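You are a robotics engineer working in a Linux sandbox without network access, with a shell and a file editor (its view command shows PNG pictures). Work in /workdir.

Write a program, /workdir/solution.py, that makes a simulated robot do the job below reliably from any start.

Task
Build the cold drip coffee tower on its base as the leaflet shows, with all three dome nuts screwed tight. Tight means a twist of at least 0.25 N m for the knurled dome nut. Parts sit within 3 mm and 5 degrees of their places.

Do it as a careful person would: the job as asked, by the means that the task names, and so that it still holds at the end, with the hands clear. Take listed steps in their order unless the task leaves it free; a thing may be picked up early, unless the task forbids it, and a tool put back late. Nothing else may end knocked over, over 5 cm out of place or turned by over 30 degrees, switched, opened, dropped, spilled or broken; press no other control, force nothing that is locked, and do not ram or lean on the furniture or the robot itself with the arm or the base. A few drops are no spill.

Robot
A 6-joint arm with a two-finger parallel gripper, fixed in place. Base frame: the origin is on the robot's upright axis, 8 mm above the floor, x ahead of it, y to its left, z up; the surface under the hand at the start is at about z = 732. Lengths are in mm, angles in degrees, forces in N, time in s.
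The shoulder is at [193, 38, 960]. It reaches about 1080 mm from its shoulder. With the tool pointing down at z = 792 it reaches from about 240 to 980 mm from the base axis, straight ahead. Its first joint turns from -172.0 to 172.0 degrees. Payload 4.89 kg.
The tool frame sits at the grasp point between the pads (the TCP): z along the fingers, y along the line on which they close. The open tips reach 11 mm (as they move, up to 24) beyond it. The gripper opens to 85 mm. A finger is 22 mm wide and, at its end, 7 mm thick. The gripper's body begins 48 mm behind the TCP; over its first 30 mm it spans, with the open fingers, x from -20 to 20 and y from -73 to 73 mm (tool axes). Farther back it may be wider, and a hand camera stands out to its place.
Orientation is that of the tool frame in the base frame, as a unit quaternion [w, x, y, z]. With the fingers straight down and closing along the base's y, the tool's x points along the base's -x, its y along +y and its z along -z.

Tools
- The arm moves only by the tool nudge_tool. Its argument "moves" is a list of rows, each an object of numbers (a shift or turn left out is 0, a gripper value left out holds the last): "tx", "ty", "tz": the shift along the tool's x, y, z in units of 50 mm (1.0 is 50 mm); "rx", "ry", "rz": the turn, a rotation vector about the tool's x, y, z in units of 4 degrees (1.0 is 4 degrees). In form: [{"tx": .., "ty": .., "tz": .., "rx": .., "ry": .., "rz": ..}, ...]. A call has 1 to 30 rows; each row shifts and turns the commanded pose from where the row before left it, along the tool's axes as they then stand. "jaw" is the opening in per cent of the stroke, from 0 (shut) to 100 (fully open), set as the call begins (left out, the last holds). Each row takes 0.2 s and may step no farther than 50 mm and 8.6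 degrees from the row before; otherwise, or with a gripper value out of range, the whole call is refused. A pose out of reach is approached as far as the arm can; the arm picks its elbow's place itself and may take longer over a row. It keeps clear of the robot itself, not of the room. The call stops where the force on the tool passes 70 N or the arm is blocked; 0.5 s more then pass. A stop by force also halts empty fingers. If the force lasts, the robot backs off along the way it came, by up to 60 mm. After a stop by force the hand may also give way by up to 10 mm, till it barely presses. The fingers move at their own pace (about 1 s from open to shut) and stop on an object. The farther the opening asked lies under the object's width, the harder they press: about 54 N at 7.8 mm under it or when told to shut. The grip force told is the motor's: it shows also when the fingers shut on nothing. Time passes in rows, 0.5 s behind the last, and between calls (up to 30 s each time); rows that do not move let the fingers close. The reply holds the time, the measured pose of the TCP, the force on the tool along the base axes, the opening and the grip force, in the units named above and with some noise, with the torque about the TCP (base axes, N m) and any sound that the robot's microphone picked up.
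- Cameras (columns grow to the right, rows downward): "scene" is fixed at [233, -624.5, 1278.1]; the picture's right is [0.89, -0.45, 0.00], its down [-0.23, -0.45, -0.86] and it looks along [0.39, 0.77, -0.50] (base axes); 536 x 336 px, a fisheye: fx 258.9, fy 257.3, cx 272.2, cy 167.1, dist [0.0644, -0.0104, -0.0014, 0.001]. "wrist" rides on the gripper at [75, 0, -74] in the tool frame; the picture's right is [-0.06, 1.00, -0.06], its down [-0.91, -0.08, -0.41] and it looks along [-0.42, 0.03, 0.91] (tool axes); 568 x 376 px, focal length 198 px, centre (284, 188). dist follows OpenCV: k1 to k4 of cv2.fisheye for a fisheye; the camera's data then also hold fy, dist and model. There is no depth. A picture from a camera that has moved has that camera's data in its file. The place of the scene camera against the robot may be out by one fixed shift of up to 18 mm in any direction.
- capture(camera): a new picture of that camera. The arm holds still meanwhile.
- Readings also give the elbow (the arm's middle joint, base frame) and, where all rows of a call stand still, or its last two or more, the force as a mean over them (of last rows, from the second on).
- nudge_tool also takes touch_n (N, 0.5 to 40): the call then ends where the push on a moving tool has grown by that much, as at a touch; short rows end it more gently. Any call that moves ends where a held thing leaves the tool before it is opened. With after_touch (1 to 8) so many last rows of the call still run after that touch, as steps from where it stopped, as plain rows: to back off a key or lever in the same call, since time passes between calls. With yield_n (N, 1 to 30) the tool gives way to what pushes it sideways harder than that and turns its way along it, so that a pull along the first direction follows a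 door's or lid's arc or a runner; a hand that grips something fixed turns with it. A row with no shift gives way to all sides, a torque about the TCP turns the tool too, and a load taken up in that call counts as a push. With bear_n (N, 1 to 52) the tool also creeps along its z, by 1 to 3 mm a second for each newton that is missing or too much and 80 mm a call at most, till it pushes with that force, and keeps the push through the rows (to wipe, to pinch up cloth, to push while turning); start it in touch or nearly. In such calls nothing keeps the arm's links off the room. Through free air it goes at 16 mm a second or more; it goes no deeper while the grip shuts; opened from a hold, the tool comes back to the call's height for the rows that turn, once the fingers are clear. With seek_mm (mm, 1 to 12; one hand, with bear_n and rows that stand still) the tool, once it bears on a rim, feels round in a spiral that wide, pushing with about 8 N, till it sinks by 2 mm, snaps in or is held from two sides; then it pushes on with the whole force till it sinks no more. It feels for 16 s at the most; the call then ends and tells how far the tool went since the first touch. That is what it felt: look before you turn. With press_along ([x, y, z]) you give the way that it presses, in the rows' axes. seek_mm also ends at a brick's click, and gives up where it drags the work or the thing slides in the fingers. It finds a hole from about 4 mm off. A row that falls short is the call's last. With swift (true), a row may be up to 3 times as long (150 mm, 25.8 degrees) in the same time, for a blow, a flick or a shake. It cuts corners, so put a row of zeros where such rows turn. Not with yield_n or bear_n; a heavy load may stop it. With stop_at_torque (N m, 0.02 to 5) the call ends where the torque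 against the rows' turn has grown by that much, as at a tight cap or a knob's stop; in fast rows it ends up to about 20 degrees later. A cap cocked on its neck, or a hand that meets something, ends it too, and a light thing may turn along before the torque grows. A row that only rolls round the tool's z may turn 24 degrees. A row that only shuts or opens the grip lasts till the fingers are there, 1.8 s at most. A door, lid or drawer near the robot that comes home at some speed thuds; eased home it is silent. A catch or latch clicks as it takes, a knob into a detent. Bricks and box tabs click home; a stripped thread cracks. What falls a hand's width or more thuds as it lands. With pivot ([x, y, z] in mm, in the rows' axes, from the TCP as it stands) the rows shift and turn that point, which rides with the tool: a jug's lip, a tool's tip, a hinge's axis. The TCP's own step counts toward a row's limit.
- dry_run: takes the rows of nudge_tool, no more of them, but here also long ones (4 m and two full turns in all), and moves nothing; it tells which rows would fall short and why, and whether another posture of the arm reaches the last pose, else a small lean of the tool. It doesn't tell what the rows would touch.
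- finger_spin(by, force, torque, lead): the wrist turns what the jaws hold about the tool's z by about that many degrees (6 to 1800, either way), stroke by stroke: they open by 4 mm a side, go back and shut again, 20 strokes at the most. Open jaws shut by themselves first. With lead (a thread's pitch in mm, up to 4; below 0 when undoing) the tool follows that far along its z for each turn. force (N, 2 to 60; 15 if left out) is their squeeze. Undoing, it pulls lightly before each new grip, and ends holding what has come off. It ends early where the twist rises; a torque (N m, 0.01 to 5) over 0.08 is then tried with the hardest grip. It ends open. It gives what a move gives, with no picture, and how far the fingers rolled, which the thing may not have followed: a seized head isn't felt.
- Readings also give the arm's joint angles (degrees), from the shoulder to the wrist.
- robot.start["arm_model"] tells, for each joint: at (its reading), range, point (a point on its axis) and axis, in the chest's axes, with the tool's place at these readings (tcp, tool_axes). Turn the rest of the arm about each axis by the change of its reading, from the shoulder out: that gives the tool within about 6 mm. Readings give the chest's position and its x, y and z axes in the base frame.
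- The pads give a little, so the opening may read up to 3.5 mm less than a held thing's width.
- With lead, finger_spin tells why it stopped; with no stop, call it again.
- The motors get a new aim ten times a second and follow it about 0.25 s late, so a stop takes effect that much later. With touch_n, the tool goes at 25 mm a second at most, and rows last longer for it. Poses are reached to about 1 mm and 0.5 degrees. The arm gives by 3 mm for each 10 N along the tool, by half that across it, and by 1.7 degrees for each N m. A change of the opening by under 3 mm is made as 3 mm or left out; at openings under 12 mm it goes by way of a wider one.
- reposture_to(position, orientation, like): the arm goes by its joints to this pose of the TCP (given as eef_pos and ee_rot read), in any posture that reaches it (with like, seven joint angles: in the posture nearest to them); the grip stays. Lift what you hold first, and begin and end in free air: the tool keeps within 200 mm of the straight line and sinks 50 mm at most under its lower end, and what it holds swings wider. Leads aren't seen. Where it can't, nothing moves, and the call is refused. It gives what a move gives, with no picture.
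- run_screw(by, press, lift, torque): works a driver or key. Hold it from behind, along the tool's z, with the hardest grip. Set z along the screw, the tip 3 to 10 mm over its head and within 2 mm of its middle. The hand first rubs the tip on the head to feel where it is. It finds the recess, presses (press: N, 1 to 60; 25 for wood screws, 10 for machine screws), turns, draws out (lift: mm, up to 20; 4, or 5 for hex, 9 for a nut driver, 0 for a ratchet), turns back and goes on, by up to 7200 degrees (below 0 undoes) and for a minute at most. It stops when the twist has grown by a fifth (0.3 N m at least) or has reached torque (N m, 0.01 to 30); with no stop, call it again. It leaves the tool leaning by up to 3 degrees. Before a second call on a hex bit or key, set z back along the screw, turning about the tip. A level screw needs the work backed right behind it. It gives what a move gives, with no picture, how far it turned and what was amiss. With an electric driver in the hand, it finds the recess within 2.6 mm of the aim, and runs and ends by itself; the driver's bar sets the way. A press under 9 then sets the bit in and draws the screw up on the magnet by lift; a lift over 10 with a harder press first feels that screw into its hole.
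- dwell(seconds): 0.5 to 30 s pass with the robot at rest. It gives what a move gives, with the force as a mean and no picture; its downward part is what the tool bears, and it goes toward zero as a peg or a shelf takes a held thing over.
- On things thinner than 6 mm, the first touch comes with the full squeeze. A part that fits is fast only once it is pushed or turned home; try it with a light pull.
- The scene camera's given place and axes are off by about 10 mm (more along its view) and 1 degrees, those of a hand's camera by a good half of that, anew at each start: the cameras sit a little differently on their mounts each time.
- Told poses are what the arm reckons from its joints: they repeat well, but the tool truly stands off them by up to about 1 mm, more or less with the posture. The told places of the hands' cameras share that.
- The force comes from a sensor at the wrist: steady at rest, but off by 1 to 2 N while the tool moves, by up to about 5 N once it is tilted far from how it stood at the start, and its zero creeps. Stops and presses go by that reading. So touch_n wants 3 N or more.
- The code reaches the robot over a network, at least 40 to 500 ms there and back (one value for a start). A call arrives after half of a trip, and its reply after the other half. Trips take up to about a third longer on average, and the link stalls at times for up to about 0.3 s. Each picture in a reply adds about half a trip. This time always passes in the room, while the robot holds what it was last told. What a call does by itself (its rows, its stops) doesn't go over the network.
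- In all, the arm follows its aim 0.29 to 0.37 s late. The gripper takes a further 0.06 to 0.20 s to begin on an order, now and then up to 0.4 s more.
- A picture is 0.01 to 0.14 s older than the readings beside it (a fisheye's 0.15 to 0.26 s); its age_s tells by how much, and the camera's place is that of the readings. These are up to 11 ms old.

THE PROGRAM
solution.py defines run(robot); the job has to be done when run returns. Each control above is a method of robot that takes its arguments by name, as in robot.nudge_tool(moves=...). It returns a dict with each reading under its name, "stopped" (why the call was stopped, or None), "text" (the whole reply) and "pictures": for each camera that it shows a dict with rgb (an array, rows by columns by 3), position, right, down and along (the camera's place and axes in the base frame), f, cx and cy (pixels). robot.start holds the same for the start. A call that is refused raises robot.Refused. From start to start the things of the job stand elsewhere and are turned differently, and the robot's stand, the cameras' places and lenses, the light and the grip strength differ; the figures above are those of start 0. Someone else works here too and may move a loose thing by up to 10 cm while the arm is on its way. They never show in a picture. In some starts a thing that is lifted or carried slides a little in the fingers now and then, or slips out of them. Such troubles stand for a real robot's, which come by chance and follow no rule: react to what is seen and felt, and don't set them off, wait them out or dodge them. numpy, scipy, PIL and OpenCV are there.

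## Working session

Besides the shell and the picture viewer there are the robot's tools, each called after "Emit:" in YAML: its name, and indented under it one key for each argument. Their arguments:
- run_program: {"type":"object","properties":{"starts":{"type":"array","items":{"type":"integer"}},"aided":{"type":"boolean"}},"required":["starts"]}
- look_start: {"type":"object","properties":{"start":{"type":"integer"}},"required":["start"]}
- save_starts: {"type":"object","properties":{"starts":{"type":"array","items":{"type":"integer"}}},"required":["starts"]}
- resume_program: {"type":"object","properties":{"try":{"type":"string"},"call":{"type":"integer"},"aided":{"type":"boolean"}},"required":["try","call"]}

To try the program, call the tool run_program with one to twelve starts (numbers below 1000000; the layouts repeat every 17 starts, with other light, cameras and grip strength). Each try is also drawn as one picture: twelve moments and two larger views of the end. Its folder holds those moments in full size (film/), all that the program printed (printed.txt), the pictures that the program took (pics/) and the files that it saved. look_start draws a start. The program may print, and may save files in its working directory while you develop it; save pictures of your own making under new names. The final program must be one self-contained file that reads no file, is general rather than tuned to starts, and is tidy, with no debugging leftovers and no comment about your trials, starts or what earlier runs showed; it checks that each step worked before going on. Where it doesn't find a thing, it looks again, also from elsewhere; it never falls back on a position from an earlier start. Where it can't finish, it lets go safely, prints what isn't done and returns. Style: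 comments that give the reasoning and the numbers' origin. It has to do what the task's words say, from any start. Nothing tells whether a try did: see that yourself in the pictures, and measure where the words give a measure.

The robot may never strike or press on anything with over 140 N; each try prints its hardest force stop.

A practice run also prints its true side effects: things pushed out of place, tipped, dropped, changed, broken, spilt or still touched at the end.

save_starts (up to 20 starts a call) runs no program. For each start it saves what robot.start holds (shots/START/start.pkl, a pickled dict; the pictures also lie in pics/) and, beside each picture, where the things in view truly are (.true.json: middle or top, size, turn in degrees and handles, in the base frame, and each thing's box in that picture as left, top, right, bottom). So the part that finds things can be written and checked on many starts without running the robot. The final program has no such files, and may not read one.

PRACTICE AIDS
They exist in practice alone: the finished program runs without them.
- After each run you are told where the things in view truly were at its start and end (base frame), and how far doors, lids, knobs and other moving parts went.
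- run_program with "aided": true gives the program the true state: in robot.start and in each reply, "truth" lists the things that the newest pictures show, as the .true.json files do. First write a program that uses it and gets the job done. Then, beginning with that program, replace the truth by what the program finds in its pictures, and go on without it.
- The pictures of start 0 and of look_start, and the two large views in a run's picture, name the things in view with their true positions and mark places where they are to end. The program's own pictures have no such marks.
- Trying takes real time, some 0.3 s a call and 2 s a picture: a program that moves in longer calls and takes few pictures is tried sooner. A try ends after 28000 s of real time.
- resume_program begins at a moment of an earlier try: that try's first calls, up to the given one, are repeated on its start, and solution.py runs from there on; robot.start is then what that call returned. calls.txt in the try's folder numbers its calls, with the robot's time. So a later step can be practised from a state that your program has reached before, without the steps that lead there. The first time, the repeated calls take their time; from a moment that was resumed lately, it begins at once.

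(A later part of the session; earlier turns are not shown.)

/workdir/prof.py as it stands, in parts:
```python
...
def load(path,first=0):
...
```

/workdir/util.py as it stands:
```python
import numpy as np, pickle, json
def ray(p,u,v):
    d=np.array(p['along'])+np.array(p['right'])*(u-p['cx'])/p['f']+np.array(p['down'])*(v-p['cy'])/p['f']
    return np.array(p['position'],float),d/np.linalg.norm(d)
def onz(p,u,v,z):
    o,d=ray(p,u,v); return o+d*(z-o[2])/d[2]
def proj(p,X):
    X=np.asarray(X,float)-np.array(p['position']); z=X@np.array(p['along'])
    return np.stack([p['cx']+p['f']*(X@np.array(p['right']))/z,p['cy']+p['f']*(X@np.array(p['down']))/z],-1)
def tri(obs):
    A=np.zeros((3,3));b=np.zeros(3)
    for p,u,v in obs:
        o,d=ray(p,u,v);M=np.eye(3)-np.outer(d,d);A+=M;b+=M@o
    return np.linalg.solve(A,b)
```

```bash
cd /workdir && cat src/d_job.py
```

```text
# --------------------------------------------------------------------------
# Telling the parts from the neighbouring kits' look-alikes
# --------------------------------------------------------------------------

# Bounds on logarithms of: brightness against the bench; red/green and green/blue
# against the grey base plate; and the spread of the brightness round the part.
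WALNUT = [(-1.3, -0.15), (0.1, 0.5), (0.05, 0.6), (0, 0.2)]
BRASS = [(-0.9, 0.5), (0.02, 0.4), (0.28, 3), (0, 0.3)]
DOMED_BRASS = [(-1.8, -0.3), (0.1, 0.5), (0.55, 3), (0.17, 1)]
PALE = [(-0.45, 0.9), (-0.07, 0.06), (-0.1, 0.2), (0, 0.22)]
CLEAR = [(-0.35, 0.12), (-0.08, 0.06), (0, 0.28), (0, 0.13)]
# The circle (r, z) on each part where its material shows from above.
MATERIALS = {FLASK: (12, 30, CLEAR), SHELF: (29, 12, WALNUT), CYLINDER: (24.5, 38, BRASS),
             FILTER: (11, 6, PALE), SPREADER: (17, 9, PALE), PILLAR: (8, 60, WALNUT),
             NUT: (7, 19, DOMED_BRASS), VESSEL: (16, 17, BRASS), LID: (19, 11.3, WALNUT)}


def tones(body, views, r, z):
    """Log colours round a circle on a body: views by points by channels."""
    found = []
    for view in views:
        pixels = view.pixels(body.outward(r * level(np.arange(0, 360, 20.0)) + z * UP))
        if view.shows(pixels).all():
            found.append(cv2.remap(view.rgb, pixels[None].astype(np.float32), None,
                                   cv2.INTER_LINEAR)[0])
    return np.log(np.array(found, float) + 8)


def best_views(views, place, count):
    showing = [v for v in views if v.shows(v.pixels(place))]
    return sorted(showing, key=lambda v: np.linalg.norm(v.eye - place))[:count]


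# --------------------------------------------------------------------------
# Grips and seats
# --------------------------------------------------------------------------

# Where the pads take each part: its width there, how low they may reach, and where that band ends.
BANDS = {FLASK: (37, 55, 66), CYLINDER: (44, 41, 56), FILTER: (7, 56.5, 72),
         SPREADER: (47, 7.5, 18), PILLAR: (22, 36, 60), NUT: (24.4, 2, 15),
         VESSEL: (58, 52, 75), LID: (18, 14, 28)}
# The shelf is taken by the wall of its ring, 13.4 mm thick. The flat inner pad meets the
# hollow with its edges, 19.7 mm from the middle, so the grip is 16.3 mm wide.
SHELF_WALL = (16.3, 2, 12)
SHELF_EYE = (24, 2, 12)

# Heights over the bench for each step of the leaflet: where the part's foot first meets the
# tower, and where it comes to rest.
SEATS = [(20, 12), (ROD_TOP, 105), (117, 84), (140, 87), (152, 134),
         *[(ROD_TOP, 117)] * 3, (ROD_TOP, 177), *[(ROD_TOP, 189)] * 3, (189, 177), (252, 246)]


class Grip:
    """A hold on a standing part: the tool's pose, and the width between the pads."""

    def __init__(self, body, band, heading, tilt, spot=(0, 0, 0)):
        self.width, lowest, highest = np.array(band) * body.scale
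        self.heading, self.tilt, self.tool = heading, tilt, hand(heading, tilt)
        sin, cos = np.sin(np.radians(abs(tilt))), np.cos(np.radians(tilt))
        tips = lowest + 11 * sin  # a leaning pad reaches lowest with its corner
        inset = max(highest - tips, 0) / 2
        self.tcp = (body.outward(spot) + (tips + inset * cos) * UP
                    - (tip_reach(self.width) - inset) * self.tool[:, 2])

    @property
    def pose(self):
        return self.tcp, self.tool


def carried(body, start, end):
    """Where a held body is after the tool has gone from one pose to another."""
    rotation = end[1] @ start[1].T
    return Body(body.shape, end[0] + rotation @ (body.place - start[0]), rotation @ body.axes,
                body.scale)


def setting_pose(body, pose, goal, heading):
    """The tool's pose that stands a body, now held at pose, at goal, near that heading."""
    swing = np.cross(body.axes[:, 2], UP)
    rotation = turn(unit(swing) * body.lean)
    spin = wrap(heading - heading_of(rotation @ pose[1]))
    if not body.shape.round:
        spin += wrap(bearing_of(goal.axes[:, 0]) - bearing_of(rotation @ body.axes[:, 0]) - spin, 120)
    rotation = turn(spin * UP) @ rotation
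    return goal.place + rotation @ (pose[0] - body.place), rotation @ pose[1]


def raised(pose, height):
    return pose[0] + height * UP, pose[1]


# --------------------------------------------------------------------------
# The job
# --------------------------------------------------------------------------

class Job:
    BENCH = 740  # the task gives 732, and the robot's stand differs by about 1 cm

    def __init__(self, robot):
        self.arm = Arm(robot)
        self.base = None
        self.built, self.loose = [], []
        self.strangers = np.zeros((0, 4))  # posts over whatever else stands on the bench
        self.held = None  # the body in the fingers, and the tool's pose at which it is so
        self.bench_tone = self.grey_tone = None

    # ---- keeping clear ----

    def posts(self, but=None):
        bodies = [b for b in [self.base] + self.built + self.loose if b is not None and b is not but]
        return np.vstack([self.strangers] + [b.posts() for b in bodies])

    def clearance(self, pose, opening, posts):
        tcp, tool = pose
        return min(gap(tcp + hand_points(round(opening)) @ tool.T, 0, posts),
                   gap(self.arm.links(tcp, tool), Arm.LINK_RADIUS + 5, posts))

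    def in_hand(self, pose=None):
        return carried(*self.held, pose or self.arm.pose)

    def route(self, start, end, opening):
        """Rows from pose to pose: straight if that is clear, else up, over and down."""
        arm, posts = self.arm, self.posts()

        def room(pose):
            least = self.clearance(pose, opening, posts)
            if self.held:
                least = min(least, gap(self.in_hand(pose).outward(self.held[0].shape.points), 0, posts))
            return least

        enough = min(20, room(start) - 1, room(end) - 1)
        spare = min(6, arm.spare(*start), arm.spare(*end))
        ways = [[]]
        top = max(start[0][2], end[0][2])
        for aside, rise in itertools.product((0, 90, -90), (0, 50, 110, 180, 250)):
            ways.append([(np.r_[p[:2], top + rise] + aside * level(arm.bearing(p) + 90) * (p[2] < top), r)
                         for p, r in (start, end)])
            if aside:
                ways[-1] = [raised(start, 30)] + ways[-1] + [raised(end, 30)]
        best = (-np.inf, None)
        for way in ways:
            corners, rows = [start] + way + [end], []
            for a, b in zip(corners, corners[1:]):
                if np.linalg.norm(a[0] - b[0]) > 0.01 or not way or not np.allclose(a[1], b[1]):
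                    rows += [arm.drawn_in(*pose, spare) for pose in arm.line(a, b, 30)]
            least = np.inf
            for before, pose in zip([start] + rows, rows):
                # Away from its ends, where it runs fast, a way has to leave more room.
                far = min(np.linalg.norm(pose[0] - start[0]), np.linalg.norm(pose[0] - end[0])) > 110
                halfway = arm.between(before, pose, [0.5])[0]
                least = min(least, min(room(pose), room(halfway)) - (20 if far else enough))
                if least < best[0]:
                    break
            if least >= 0:
                return rows
            if least > best[0]:
                best = (least, rows)
        if best[0] < 3 - max(enough, 8):
            raise Setback("no clear way")
        return best[1]

    def travel(self, pose):
        stopped = self.arm.follow(self.route(self.arm.pose, pose, self.arm.opening))
        if stopped:
            raise Setback("stopped on the way: " + stopped)

    # ---- finding things ----

    def over_bench(self, bearing, distance, height, twist=0):
        """A picture from high enough to pass over the tower and the leaflets (260 mm)."""
        place = self.arm.shoulder + distance * level(bearing)
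        self.travel(self.arm.drawn_in(np.r_[place[:2], self.BENCH + height], hand(bearing + twist)))
        return self.arm.look()

    def spot_base(self, views):
        """Where the base's plate and ring show best, each view on its own, and how well."""
        total = 0
        for view in views:
            chart = Chart([view], self.arm.shoulder, 1200, 4.0)
            score = np.max([chart.rings(np.array([[0, 0, 80 * k, self.BENCH + 10]]))
                            + 0.5 * chart.rings(np.array([[0, 0, 31 * k, self.BENCH + 18]]))
                            for k in (0.9, 0.95, 1, 1.05, 1.1)], 0)
            # Before calibration the views disagree by about 10 mm.
            spread = cv2.dilate(np.maximum(score, 0) ** 2, np.ones((5, 5)))
            total = total + cv2.GaussianBlur(spread, (0, 0), 1.5)
        return np.r_[chart.peaks(total, 1, 60)[0], self.BENCH], total.max()

    def bench_views(self, centre):
        """Two rows of pictures over the kit. The twists move the fingers' blind spots about."""
        height = 300 if len(self.built) < 13 else 350
        return [self.over_bench(self.arm.bearing(centre) + side, distance, height, twist)
                for side, distance, twist in ((-32, 500, 0), (-16, 500, 25), (0, 500, -25),
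                                              (16, 500, 25), (32, 500, 0), (30, 780, -20),
                                              (15, 780, 20), (-15, 780, -20), (-30, 780, 20))]

    def base_views(self, centre):
        """Pictures from all round the base: large turns and tilts show the mount's error."""
        views = []
        for side, tilt in ((-130, 0), (-70, 0), (-50, 30), (0, 30), (50, 30), (0, 0), (70, 0), (130, 0)):
            heading = self.arm.bearing(centre) + side
            tcp = centre + 290 * UP - 3 * tilt * level(heading)
            self.travel(self.arm.drawn_in(tcp, hand(heading, tilt)))
            views.append(self.arm.look())
        return views

    def measure_base(self, views, centre):
        chart, trials = Chart(views, centre, 115, 1.5), []
        for z, k in itertools.product(self.BENCH + np.arange(-32, 33, 4), np.arange(0.86, 1.15, 0.02)):
            score = chart.rings(np.array([[0, 0, 80 * k, z + 8], [0, 0, 29 * k, z + 20],
                                          [0, 0, 33 * k, z + 20]]))
            trials.append((score.max(), k, *chart.peaks(score, 1, 10)[0], z))
        _, scale, *place = max(trials)
        base = max((Body(BASE, place, turn(a * UP), scale) for a in range(0, 120, 2)),
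                   key=lambda b: match(b, views)[0])
        return fit(base, views, (5, 5, 5, 0, 0, 5, 0.05), widths=(4, 3, 2, 2, 1.5, 1, 1))

    def get_bearings(self):
        """Finds the base, calibrates the camera and finds the parts."""
        views = []
        for bearings in ((25, -5, -35, -65), (-95, -50, -20, 10, 55, 85)):
            views += [self.over_bench(bearing, 620, 390) for bearing in bearings]
            centre, score = self.spot_base(views)
            if score < 0.6:  # the base scores 1 to 2, other round things under 0.5
                continue
            views += self.bench_views(centre) + self.base_views(centre)
            if min(len(calibrate(views)) for _ in range(2)) < 20:
                continue
            base = self.measure_base(views[-8:], centre)
            if match(base, views[-8:])[0] > 0.5:
                self.base = base
                self.bench_tone = np.median(tones(base, views, 100, 0), (0, 1))
                self.grey_tone = np.median(tones(base, views, 48, 12), (0, 1))
                self.find_parts(views)
                self.find_strangers(views)
                return
        raise Setback("the base is not to be seen")

    def merit(self, body, views):
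        """How well the body's edges match, less what speaks against its material."""
        r, z, bounds = MATERIALS[body.shape]
        merit, seen = match(body, views)[0], tones(body, views, r, z)
        if len(seen):
            tone = np.median(seen, (0, 1))
            red, green, blue = tone - self.grey_tone
            looks = np.array([(tone - self.bench_tone).mean(), red - green, green - blue,
                              np.median(seen.mean(2).std(1))])
            merit -= np.abs(looks - np.clip(looks, *np.transpose(bounds))) @ [0.5, 2, 1, 2]
        return merit

    def find_parts(self, views):
        """Lists the standing parts that are still to be built in."""
        bench, scale = self.base.place[2], self.base.scale
        chart, wanted = Chart(views, self.base.place, 560, 2.0), LEAFLET_ORDER[len(self.built):]
        self.loose = []
        # The plainest parts claim their places first, the faint glass last.
        for shape in (SHELF, PILLAR, LID, FILTER, SPREADER, CYLINDER, NUT, VESSEL, FLASK):
            if shape not in wanted:
                continue
            rims = scale * shape.rims[(shape.rims[:, 3] > 2) & (shape.rims[:, 2] > 4)
                                      & ~shape.rims[:, :2].any(1)]
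            rims[:, 3] = bench + 3 * np.round(rims[:, 3] / 3)  # so that shapes share their fields
            found = []
            for x, y in chart.peaks(chart.rings(rims), 16, 12):
                body = Body(shape, (x, y, bench), np.eye(3), scale)
                near = best_views(views, body.middle, 8)
                if len(near) < 2:
                    continue
                if not shape.round:
                    body = max((body.moved(by=a * UP) for a in range(0, 120, 2)),
                               key=lambda b: match(b, near[:3])[0])
                body = slide(body, near, 2, 1)[0]
                # A kit lies round its own base; the neighbours' parts begin some 350 mm off.
                remote = max(apart(body.place, self.base.place) - 350, 0) / 1000
                found.append((self.merit(body, near) - remote, body))
            missing = wanted.count(shape)
            for merit, body in sorted(found, key=lambda f: -f[0]):
                taken = any(apart(body.place, b.place) < min(b.shape.radius, 36) + 8
                            for b in self.loose) or apart(body.place, self.base.place) < 80 * scale
                if missing and not taken and merit > (0.18 if shape in (FLASK, VESSEL) else 0.42):
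                    self.loose.append(body)
                    missing -= 1

    def find_strangers(self, views):
        """Posts over all spots that stand above the bench and belong to no part of the kit."""
        spots = calibrate(views)
        spots = spots[(spots[:, 2] > self.base.place[2] + 10) & (spots[:, 2] < self.base.place[2] + 265)]
        for body in [self.base] + self.loose:
            spots = spots[np.hypot(*(spots - body.place).T[:2]) > body.shape.radius * body.scale + 25]
        cells = {tuple(spot[:2] // 25): spot for spot in spots[np.argsort(spots[:, 2])]}
        self.strangers = np.array([(x, y, 10, z) for x, y, z in cells.values()]).reshape(-1, 4)

    def recheck_base(self, views, others):
        """Follows the base, and all on it, to where these views show it. This also takes out
        the arm's own error in the posture in which it is about to work."""
        old = self.base
        self.base = fit(old, views, (2, 2, 0.7, 0.1, 0.1, 1, 0), others,
                        about=old.outward(150 * UP), widths=(3, 2, 1.5, 1, 1))
        self.built = [carried(b, (old.place, old.axes), (self.base.place, self.base.axes))
                      for b in self.built]

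    # ---- planning ----

    def goal(self):
        """The next part at its place on the tower, and how far above that it meets the tower."""
        step = len(self.built)
        shape, (entry, seat) = LEAFLET_ORDER[step], SEATS[step]
        place = self.base.outward(seat * UP)
        if shape in (PILLAR, NUT):
            # The farthest rod first, so that the camera never hangs over a finished one.
            rods = [at for at in self.base.outward(ROD_CIRCLE * SPOKES + seat * UP)
                    if not any(b.shape is shape and apart(b.place, at) < 20 for b in self.built)]
            place = max(rods, key=lambda at: apart(at, self.arm.shoulder))
        elif shape not in (FLASK, SHELF):
            bearer = {CYLINDER: 1, FILTER: 2, SPREADER: 2, VESSEL: 8, LID: 12}[shape]
            place[:2] = self.built[bearer].place[:2]
        axes = turn(bearing_of(self.base.axes[:, 0]) * UP)
        return Body(shape, place, axes, self.base.scale), (entry - seat) * self.base.scale

    def grips(self, body, tilt, by_eye=False):
        headings = self.arm.bearing(body.place) + np.arange(-120, 121, 15)
        if body.shape is not SHELF:
            return [Grip(body, BANDS[body.shape], h, tilt) for h in headings]
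        spokes = [(bearing_of(body.axes @ spoke), spoke) for spoke in SPOKES]
        if by_eye:
            return [Grip(body, SHELF_EYE, bearing + 180 + skew, tilt, ROD_CIRCLE * spoke)
                    for bearing, spoke in spokes for skew in (-15, 0, 15, 165, 180, 195)]
        return [Grip(body, SHELF_WALL, bearing + side, tilt, -27.9 * spoke)
                for bearing, spoke in spokes for side in (-90, 90)]

    def grip_cost(self, pose, opening, lift, posts):
        """Smaller for a pose with more room and less twist; infinite if it can't be had."""
        spare = min(self.arm.spare(*pose), self.arm.spare(*raised(pose, lift)))
        if not self.arm.reaches(*pose, 1.5) or spare < 1.5:
            return np.inf
        room = self.clearance(pose, opening, posts)
        if room < 1:
            return np.inf
        return 60 / min(room, 15) + 30 / min(spare, 15) + abs(self.arm.roll(*pose) - 8) / 60

    def plan(self, body, goal, lift, by_eye=False):
        """The best grip that serves both to take the body and to stand it at goal:
        (cost, grip, heading at the goal)."""
        posts, best = self.posts(but=body), (np.inf, None, None)
        first = bearing_of(goal.axes[:, 0])
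        headings = [h for h in first + np.arange(0, 360, 10 if body.shape.round else 120)
                    if not body.shape.round or abs(wrap(h - self.arm.bearing(goal.place))) < 125]
        for tilt in (0, 2, 4, 6, 8, 11, 14, 18, 22, 26, 30, 35, 40, 45):
            if tilt / 5 + 12 > best[0]:
                break
            takes = [(self.grip_cost(g.pose, g.width + 16, 30, posts), g)
                     for g in self.grips(body, tilt, by_eye)]
            takes = sorted((t for t in takes if t[0] < np.inf), key=lambda t: t[0])
            for (cost, grip), heading in itertools.product(takes[:1 if body.shape.round else 6], headings):
                pose = setting_pose(body, grip.pose, goal, heading)
                cost += self.grip_cost(pose, grip.width + 8, lift, posts) + tilt / 5
                if cost < best[0]:
                    best = (cost, grip, heading_of(pose[1]))
        return best
```

```bash
cd /workdir && cat solution.py off.py t6.py mont.py; ls runs
```

```text
import numpy as np, pickle, time
from scipy.spatial.transform import Rotation as Rot
def unit(v):
    v=np.asarray(v,float); return v/np.linalg.norm(v)
class Arm:
    def __init__(s,robot):
        s.r=robot; s.take(robot.start); s.n=0
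        w=robot.start['pictures'].get('wrist') or robot.capture(camera='wrist')['pictures']['wrist']
        s.camR=s.R.T@np.array([w['right'],w['down'],w['along']]).T
        s.camp=s.R.T@(w['position']-s.p)
        s.pics=[]
    def take(s,r):
        s.last=r
        if 'eef_pos' in r:
            s.p=np.array(r['eef_pos'],float); q=r['ee_rot']; s.R=Rot.from_quat([q[1],q[2],q[3],q[0]]).as_matrix()
        return r
    def rows(s,p,R,step=45,turn=8,p0=None,R0=None):
        p0=s.p if p0 is None else p0; R0=s.R if R0 is None else R0
        rv=Rot.from_matrix(R0.T@R).as_rotvec()
        n=max(1,int(np.ceil(max(np.linalg.norm(p-p0)/step,np.degrees(np.linalg.norm(rv))/turn))))
        out=[]
        for i in range(n):
            Ri=R0@Rot.from_rotvec(rv*i/n).as_matrix()
            t=Ri.T@(p-p0)/n/50; r=np.degrees(rv)/n/4
            out.append(dict(tx=t[0],ty=t[1],tz=t[2],rx=r[0],ry=r[1],rz=r[2]))
        return [{k:float(v) for k,v in o.items()} for o in out]
    def go(s,p,R=None,step=45,**kw):
        R=s.R if R is None else R; p=np.asarray(p,float)
        rows=s.rows(p,R,step)
        for i in range(0,len(rows),30):
            r=s.take(s.r.nudge_tool(moves=rows[i:i+30],**kw))
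            if r['stopped']: print('stopped',r['stopped']); break
        return r
    def pose_cam(s,C,target,up):
        a=unit(np.asarray(target,float)-C); r=unit(np.cross(a,up)); d=np.cross(a,r)
        R=np.array([r,d,a]).T@s.camR.T
        R=Rot.from_matrix(R).as_matrix()
        return np.asarray(C,float)-R@s.camp,R
    def snap(s,cam='wrist'):
        r=s.r.capture(camera=cam); p=dict(r['pictures'][cam]); p['tcp']=s.p.copy(); p['R']=s.R.copy(); p['truth']=r.get('truth'); p['opening']=s.last.get('opening'); s.pics.append(p); return p
    def save(s):
        pickle.dump(s.pics,open('views.pkl','wb'))
def down(yaw,tilt=0):
    # yaw: direction in which the camera looks; tilt leans the fingers that way
    return Rot.from_euler('z',yaw,degrees=True).as_matrix()@Rot.from_euler('y',-tilt,degrees=True).as_matrix()@np.diag([-1.,1,-1])
def stretch(p,R):
    z=R[:,2]; W=np.asarray(p,float)-242.1*z-[60,0,960]
    q1=np.arctan2(W[1],W[0])-np.arcsin(min(1,134/np.hypot(W[0],W[1])))
    L=np.array([-np.sin(q1),np.cos(q1),0])
    return np.linalg.norm(W-100*unit(np.cross(z,L))-134*L)
def view(a,T,yaw,tilt,d):
    R=down(yaw,tilt); C=np.asarray(T,float)-d*R@a.camR[:,2]
    return C-R@a.camp,R
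def run(robot):
    a=Arm(robot); t0=time.time()
    pol=lambda az,r,z:np.array([60+r*np.cos(np.radians(az)),r*np.sin(np.radians(az)),z])
    a.go([a.p[0],a.p[1],1130])
    B=None
    for az in (25,-5,-35,-65):
        a.go(pol(az,620,1130),down(az)); p=a.snap(); p['tag']='sweep'
        for o in p['truth']:
            if o['name']=='tower base': B=np.r_[o['centre'][:2],740]
    if B is None:
        a.save(); print('nobase'); return
    az0=np.degrees(np.arctan2(B[1],B[0]-60))
    for daz,r,dy in ((-32,500,0),(-16,500,25),(0,500,-25),(16,500,25),(32,500,0),(30,780,-20),(15,780,20),(-15,780,-20),(-30,780,20)):
        a.go(pol(az0+daz,r,1040),down(az0+daz+dy)); a.snap()['tag']='grid'
    for yaw,tilt,d in ((-130,0,190),(-70,0,190),(-50,30,250),(0,30,250),(50,30,250),(0,0,190),(70,0,190),(130,0,190)):
        p,R=view(a,B+[0,0,180],az0+yaw,tilt,d)
        p[2]=max(p[2],1030)
        while stretch(p,R)>810: p=p-pol(az0,5,0)+[60,0,0]
        a.go(p,R); a.snap()['tag']='base'
    a.save(); print(round(time.time()-t0))
import pickle,glob,time,sys,os
import numpy as np
np.set_printoptions(suppress=True,linewidth=200,precision=2)
for f in sorted(glob.glob('/workdir/src/[a-y]_*.py')): exec(compile(open(f).read(),f,'exec'))
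from mont import mont
NAMES={'drip flask':FLASK,'tower shelf':SHELF,'coffee cylinder':CYLINDER,'ceramic filter':FILTER,'drip spreader':SPREADER,'tower pillar':PILLAR,'knurled dome nut':NUT,'water vessel':VESSEL,'tower lid':LID,'tower base':BASE}
def loadviews(d,error=None):
    v=pickle.load(open(d+'/views.pkl','rb'));m=Mount()
    if error is not None: m.error=error;m.known=True
    return [View(p,m,p['tcp'],p['R'],p['opening']) for p in v if 'fy' not in p],v
def draw(view,bodies,K=3,crop=None,others=()):
    im=cv2.resize(view.rgb,None,fx=K,fy=K,interpolation=cv2.INTER_CUBIC)
    for b in bodies:
        for u in view.pixels(view.edges_of(b,others)[0]): cv2.circle(im,tuple(((u+.5)*K).astype(int)),0 if K<3 else 1,(0,255,0),-1)
    c,_=cv2.findContours(cv2.resize(view.free.astype(np.uint8),None,fx=K,fy=K,interpolation=0),cv2.RETR_LIST,cv2.CHAIN_APPROX_NONE);cv2.drawContours(im,c,-1,(255,0,0))
    if crop:
        u=np.clip((view.pixels(bodies[0].middle)*K).astype(int),crop*K,np.array(im.shape[1::-1])-crop*K);im=im[u[1]-crop*K:u[1]+crop*K,u[0]-crop*K:u[0]+crop*K]
    return im
from off import *
import json
class Fake:
    start=pickle.load(open('shots/0/start.pkl','rb'))
BASES={0:(920,-145,-139),1:(829,-117,-163),2:(896,-119,-135),3:(792,-344,None),4:(955,28,None),5:(830,-62,-141),6:(907,-63,-171),7:(814,-69,-111),8:(615,-538,-138),9:(804,-34,-161),10:(845,17,-68),11:(968,-136,None),12:(919,-112,-130),13:(714,-281,-122),14:(850,-146,-117),15:(948,-136,None),16:(964,-188,None)}
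def layout(L):
    j=Job(Fake());T=json.load(open(f'shots/{L}/pics/000_scene.true.json'))['things']
    k=[o for o in T if o['name']=='tower shelf'][0]['size'][0]/138.4;z=T[0]['foot_top_z'][0]
    x,y,a=BASES[L]
    if a is None:
        V,v=loadviews(glob.glob(f'runs/00[78]_start{102+L}')[0]);b=max((slide(Body(BASE,(x,y,z),turn(a*UP),k),V[1:2],12,2) for a in range(0,120,3)),key=lambda t:t[1])[0];a=bearing_of(b.axes[:,0])-90
    j.base=Body(BASE,(x,y,z),turn((a+90)*UP),k)
    j.loose=[Body(NAMES[o['name']],np.r_[o['centre'][:2],z]-(16.5*k*level(o['yaw']+90.) if 'shelf' in o['name'] else 0),turn((o['yaw']+90)*UP),k) for o in T if o['name'] in NAMES and o['name']!='tower base']
    return j
if __name__=='__main__':
  for L in range(17):
    t=time.time();j=layout(L);line='%d D%d y%d '%(L,apart(j.base.place,j.arm.shoulder),wrap(bearing_of(j.base.axes[:,0])-j.arm.bearing(j.base.place),120))
    for shape in LEAFLET_ORDER:
        g,lift=j.goal();c=[b for b in j.loose if b.shape is shape]
        if c:
            b=min(c,key=lambda b:apart(b.place,j.arm.shoulder));cost,grip,h=j.plan(b,g,lift+15)
            if grip: line+='%s %d/%d '%(shape.name[-3:],grip.tilt,cost)
            else:
                cost,grip,h=j.plan(b,b.moved((600,300,0)-b.place*[1,1,0]),20,True);line+='**%s %s** '%(shape.name[-3:],grip and '%d/%d'%(grip.tilt,cost))
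            j.loose.remove(b)
        j.built.append(g)
    print(line,round(time.time()-t))
import sys,pickle,numpy as np,cv2
from PIL import Image
def mont(ims,out,cols=2,scale=1.5):
    ims=[cv2.resize(i,None,fx=scale,fy=scale,interpolation=cv2.INTER_CUBIC) if scale!=1 else i for i in ims]
    h,w=max(i.shape[0] for i in ims),max(i.shape[1] for i in ims)
    rows=(len(ims)+cols-1)//cols
    M=np.zeros((rows*h,cols*w,3),np.uint8)
    for k,i in enumerate(ims): M[k//cols*h:k//cols*h+i.shape[0],k%cols*w:k%cols*w+i.shape[1]]=i
    Image.fromarray(M).save(out)
if __name__=='__main__':
    v=pickle.load(open(sys.argv[1]+'/views.pkl','rb'))
    idx=eval(sys.argv[2])
    mont([v[i]['rgb'] for i in idx],'tmp/m.png',int(sys.argv[3]),float(sys.argv[4]))
002_start1
003_start1
004_start1
006_start35
007_start102
007_start103
007_start104
007_start105
007_start106
007_start107
007_start108
007_start109
007_start110
007_start111
007_start112
007_start113
008_start114
008_start115
008_start116
008_start117
008_start118
```

View /workdir/start0/pics/000_scene.png

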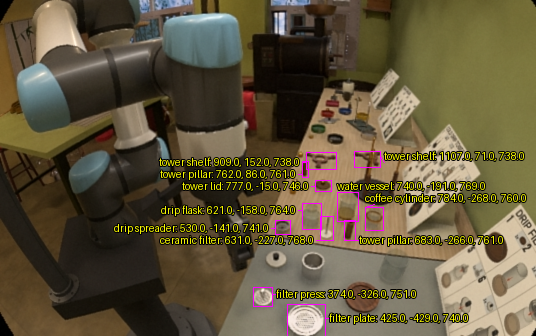

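```bash
cd /workdir && python3 mont.py runs/007_start103 "[5,9,15,16]" 2 1.5 && cat leaf.py && python3 - <<'E'
import json
T=json.load(open('shots/1/pics/000_scene.true.json'))
print(T.keys())
for o in T['things'][:4]: print(o)
E
```

```text
from util import *
import cv2
from mont import mont
v=pickle.load(open('runs/004_start1/views.pkl','rb'))
unit=lambda x:x/np.linalg.norm(x)
c0=np.array([863,-359.5,752.]); c1=np.array([1113.5,-48,749.]); c3=np.array([975,-449.4,999.])
e=unit(c1-c0); u=unit(c3-c0)
K=6
def cell(s0,h0,w=96,h=96):
    S,H=np.meshgrid(s0+w/2-np.arange(w*K)/K,h0+h/2-np.arange(h*K)/K)
    X=c0+S[...,None]*e+H[...,None]*u
    L=[]
    for p in v:
        q=proj(p,X).astype(np.float32)
        if q[...,0].min()<0 or q[...,0].max()>567 or q[...,1].min()<0 or q[...,1].max()>268: continue
        im=cv2.remap(p['rgb'].astype(np.float32),q[...,0],q[...,1],cv2.INTER_LANCZOS4)
        L.append((abs(q[...,0].mean()-284),im))
    L.sort(key=lambda t:t[0]); ref=L[0][1]; acc=[ref]
    for _,im in L[1:]:
        try:
            W=np.eye(3,dtype=np.float32)
            cc,W=cv2.findTransformECC(ref.mean(2),im.mean(2),W,cv2.MOTION_HOMOGRAPHY,(3,40,1e-5),None,25)
            cc,W=cv2.findTransformECC(ref.mean(2),im.mean(2),W,cv2.MOTION_HOMOGRAPHY,(3,20,1e-5),None,3)
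            if cc>.93: acc.append(cv2.warpPerspective(im,W,ref.shape[1::-1],flags=cv2.INTER_CUBIC|cv2.WARP_INVERSE_MAP,borderMode=cv2.BORDER_REPLICATE))
        except cv2.error: pass
    print(len(L),len(acc))
    m=np.mean(acc,0); m=m+1.0*(m-cv2.GaussianBlur(m,(0,0),3.5))
    m=m/np.percentile(m,80,axis=(0,1))*235
    return np.clip(m,0,255).astype(np.uint8)
ims=[cell(356-78*i,h) for h in (215,132) for i in range(5)]+[cell(356,48),cell(240,48),cell(85,48)]
mont(ims[:6],'tmp/leafA.png',3,1); mont(ims[6:],'tmp/leafB.png',3,1)
dict_keys(['time_s', 'things'])
{'name': 'drip flask', 'centre': [735.0, -324.0, 773.0], 'size': [54.0, 54.0, 64.0], 'yaw': 99.0, 'tilt': 0, 'foot_top_z': [742.0, 805.0], 'box': [488, 239, 506, 262]}
{'name': 'tower shelf', 'centre': [1001.0, 81.0, 747.0], 'size': [134.0, 118.0, 12.0], 'yaw': 101.0, 'tilt': 0, 'foot_top_z': [742.0, 753.0], 'box': [376, 196, 404, 218]}
{'name': 'tower shelf', 'centre': [866.0, 122.0, 747.0], 'size': [134.0, 118.0, 12.0], 'yaw': -134.0, 'tilt': 0, 'foot_top_z': [742.0, 753.0], 'box': [371, 219, 402, 245]}
{'name': 'coffee cylinder', 'centre': [652.0, -120.0, 769.0], 'size': [51.0, 51.0, 54.0], 'yaw': -114.0, 'tilt': 0, 'foot_top_z': [742.0, 796.0], 'box': [457, 255, 476, 277]}
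```

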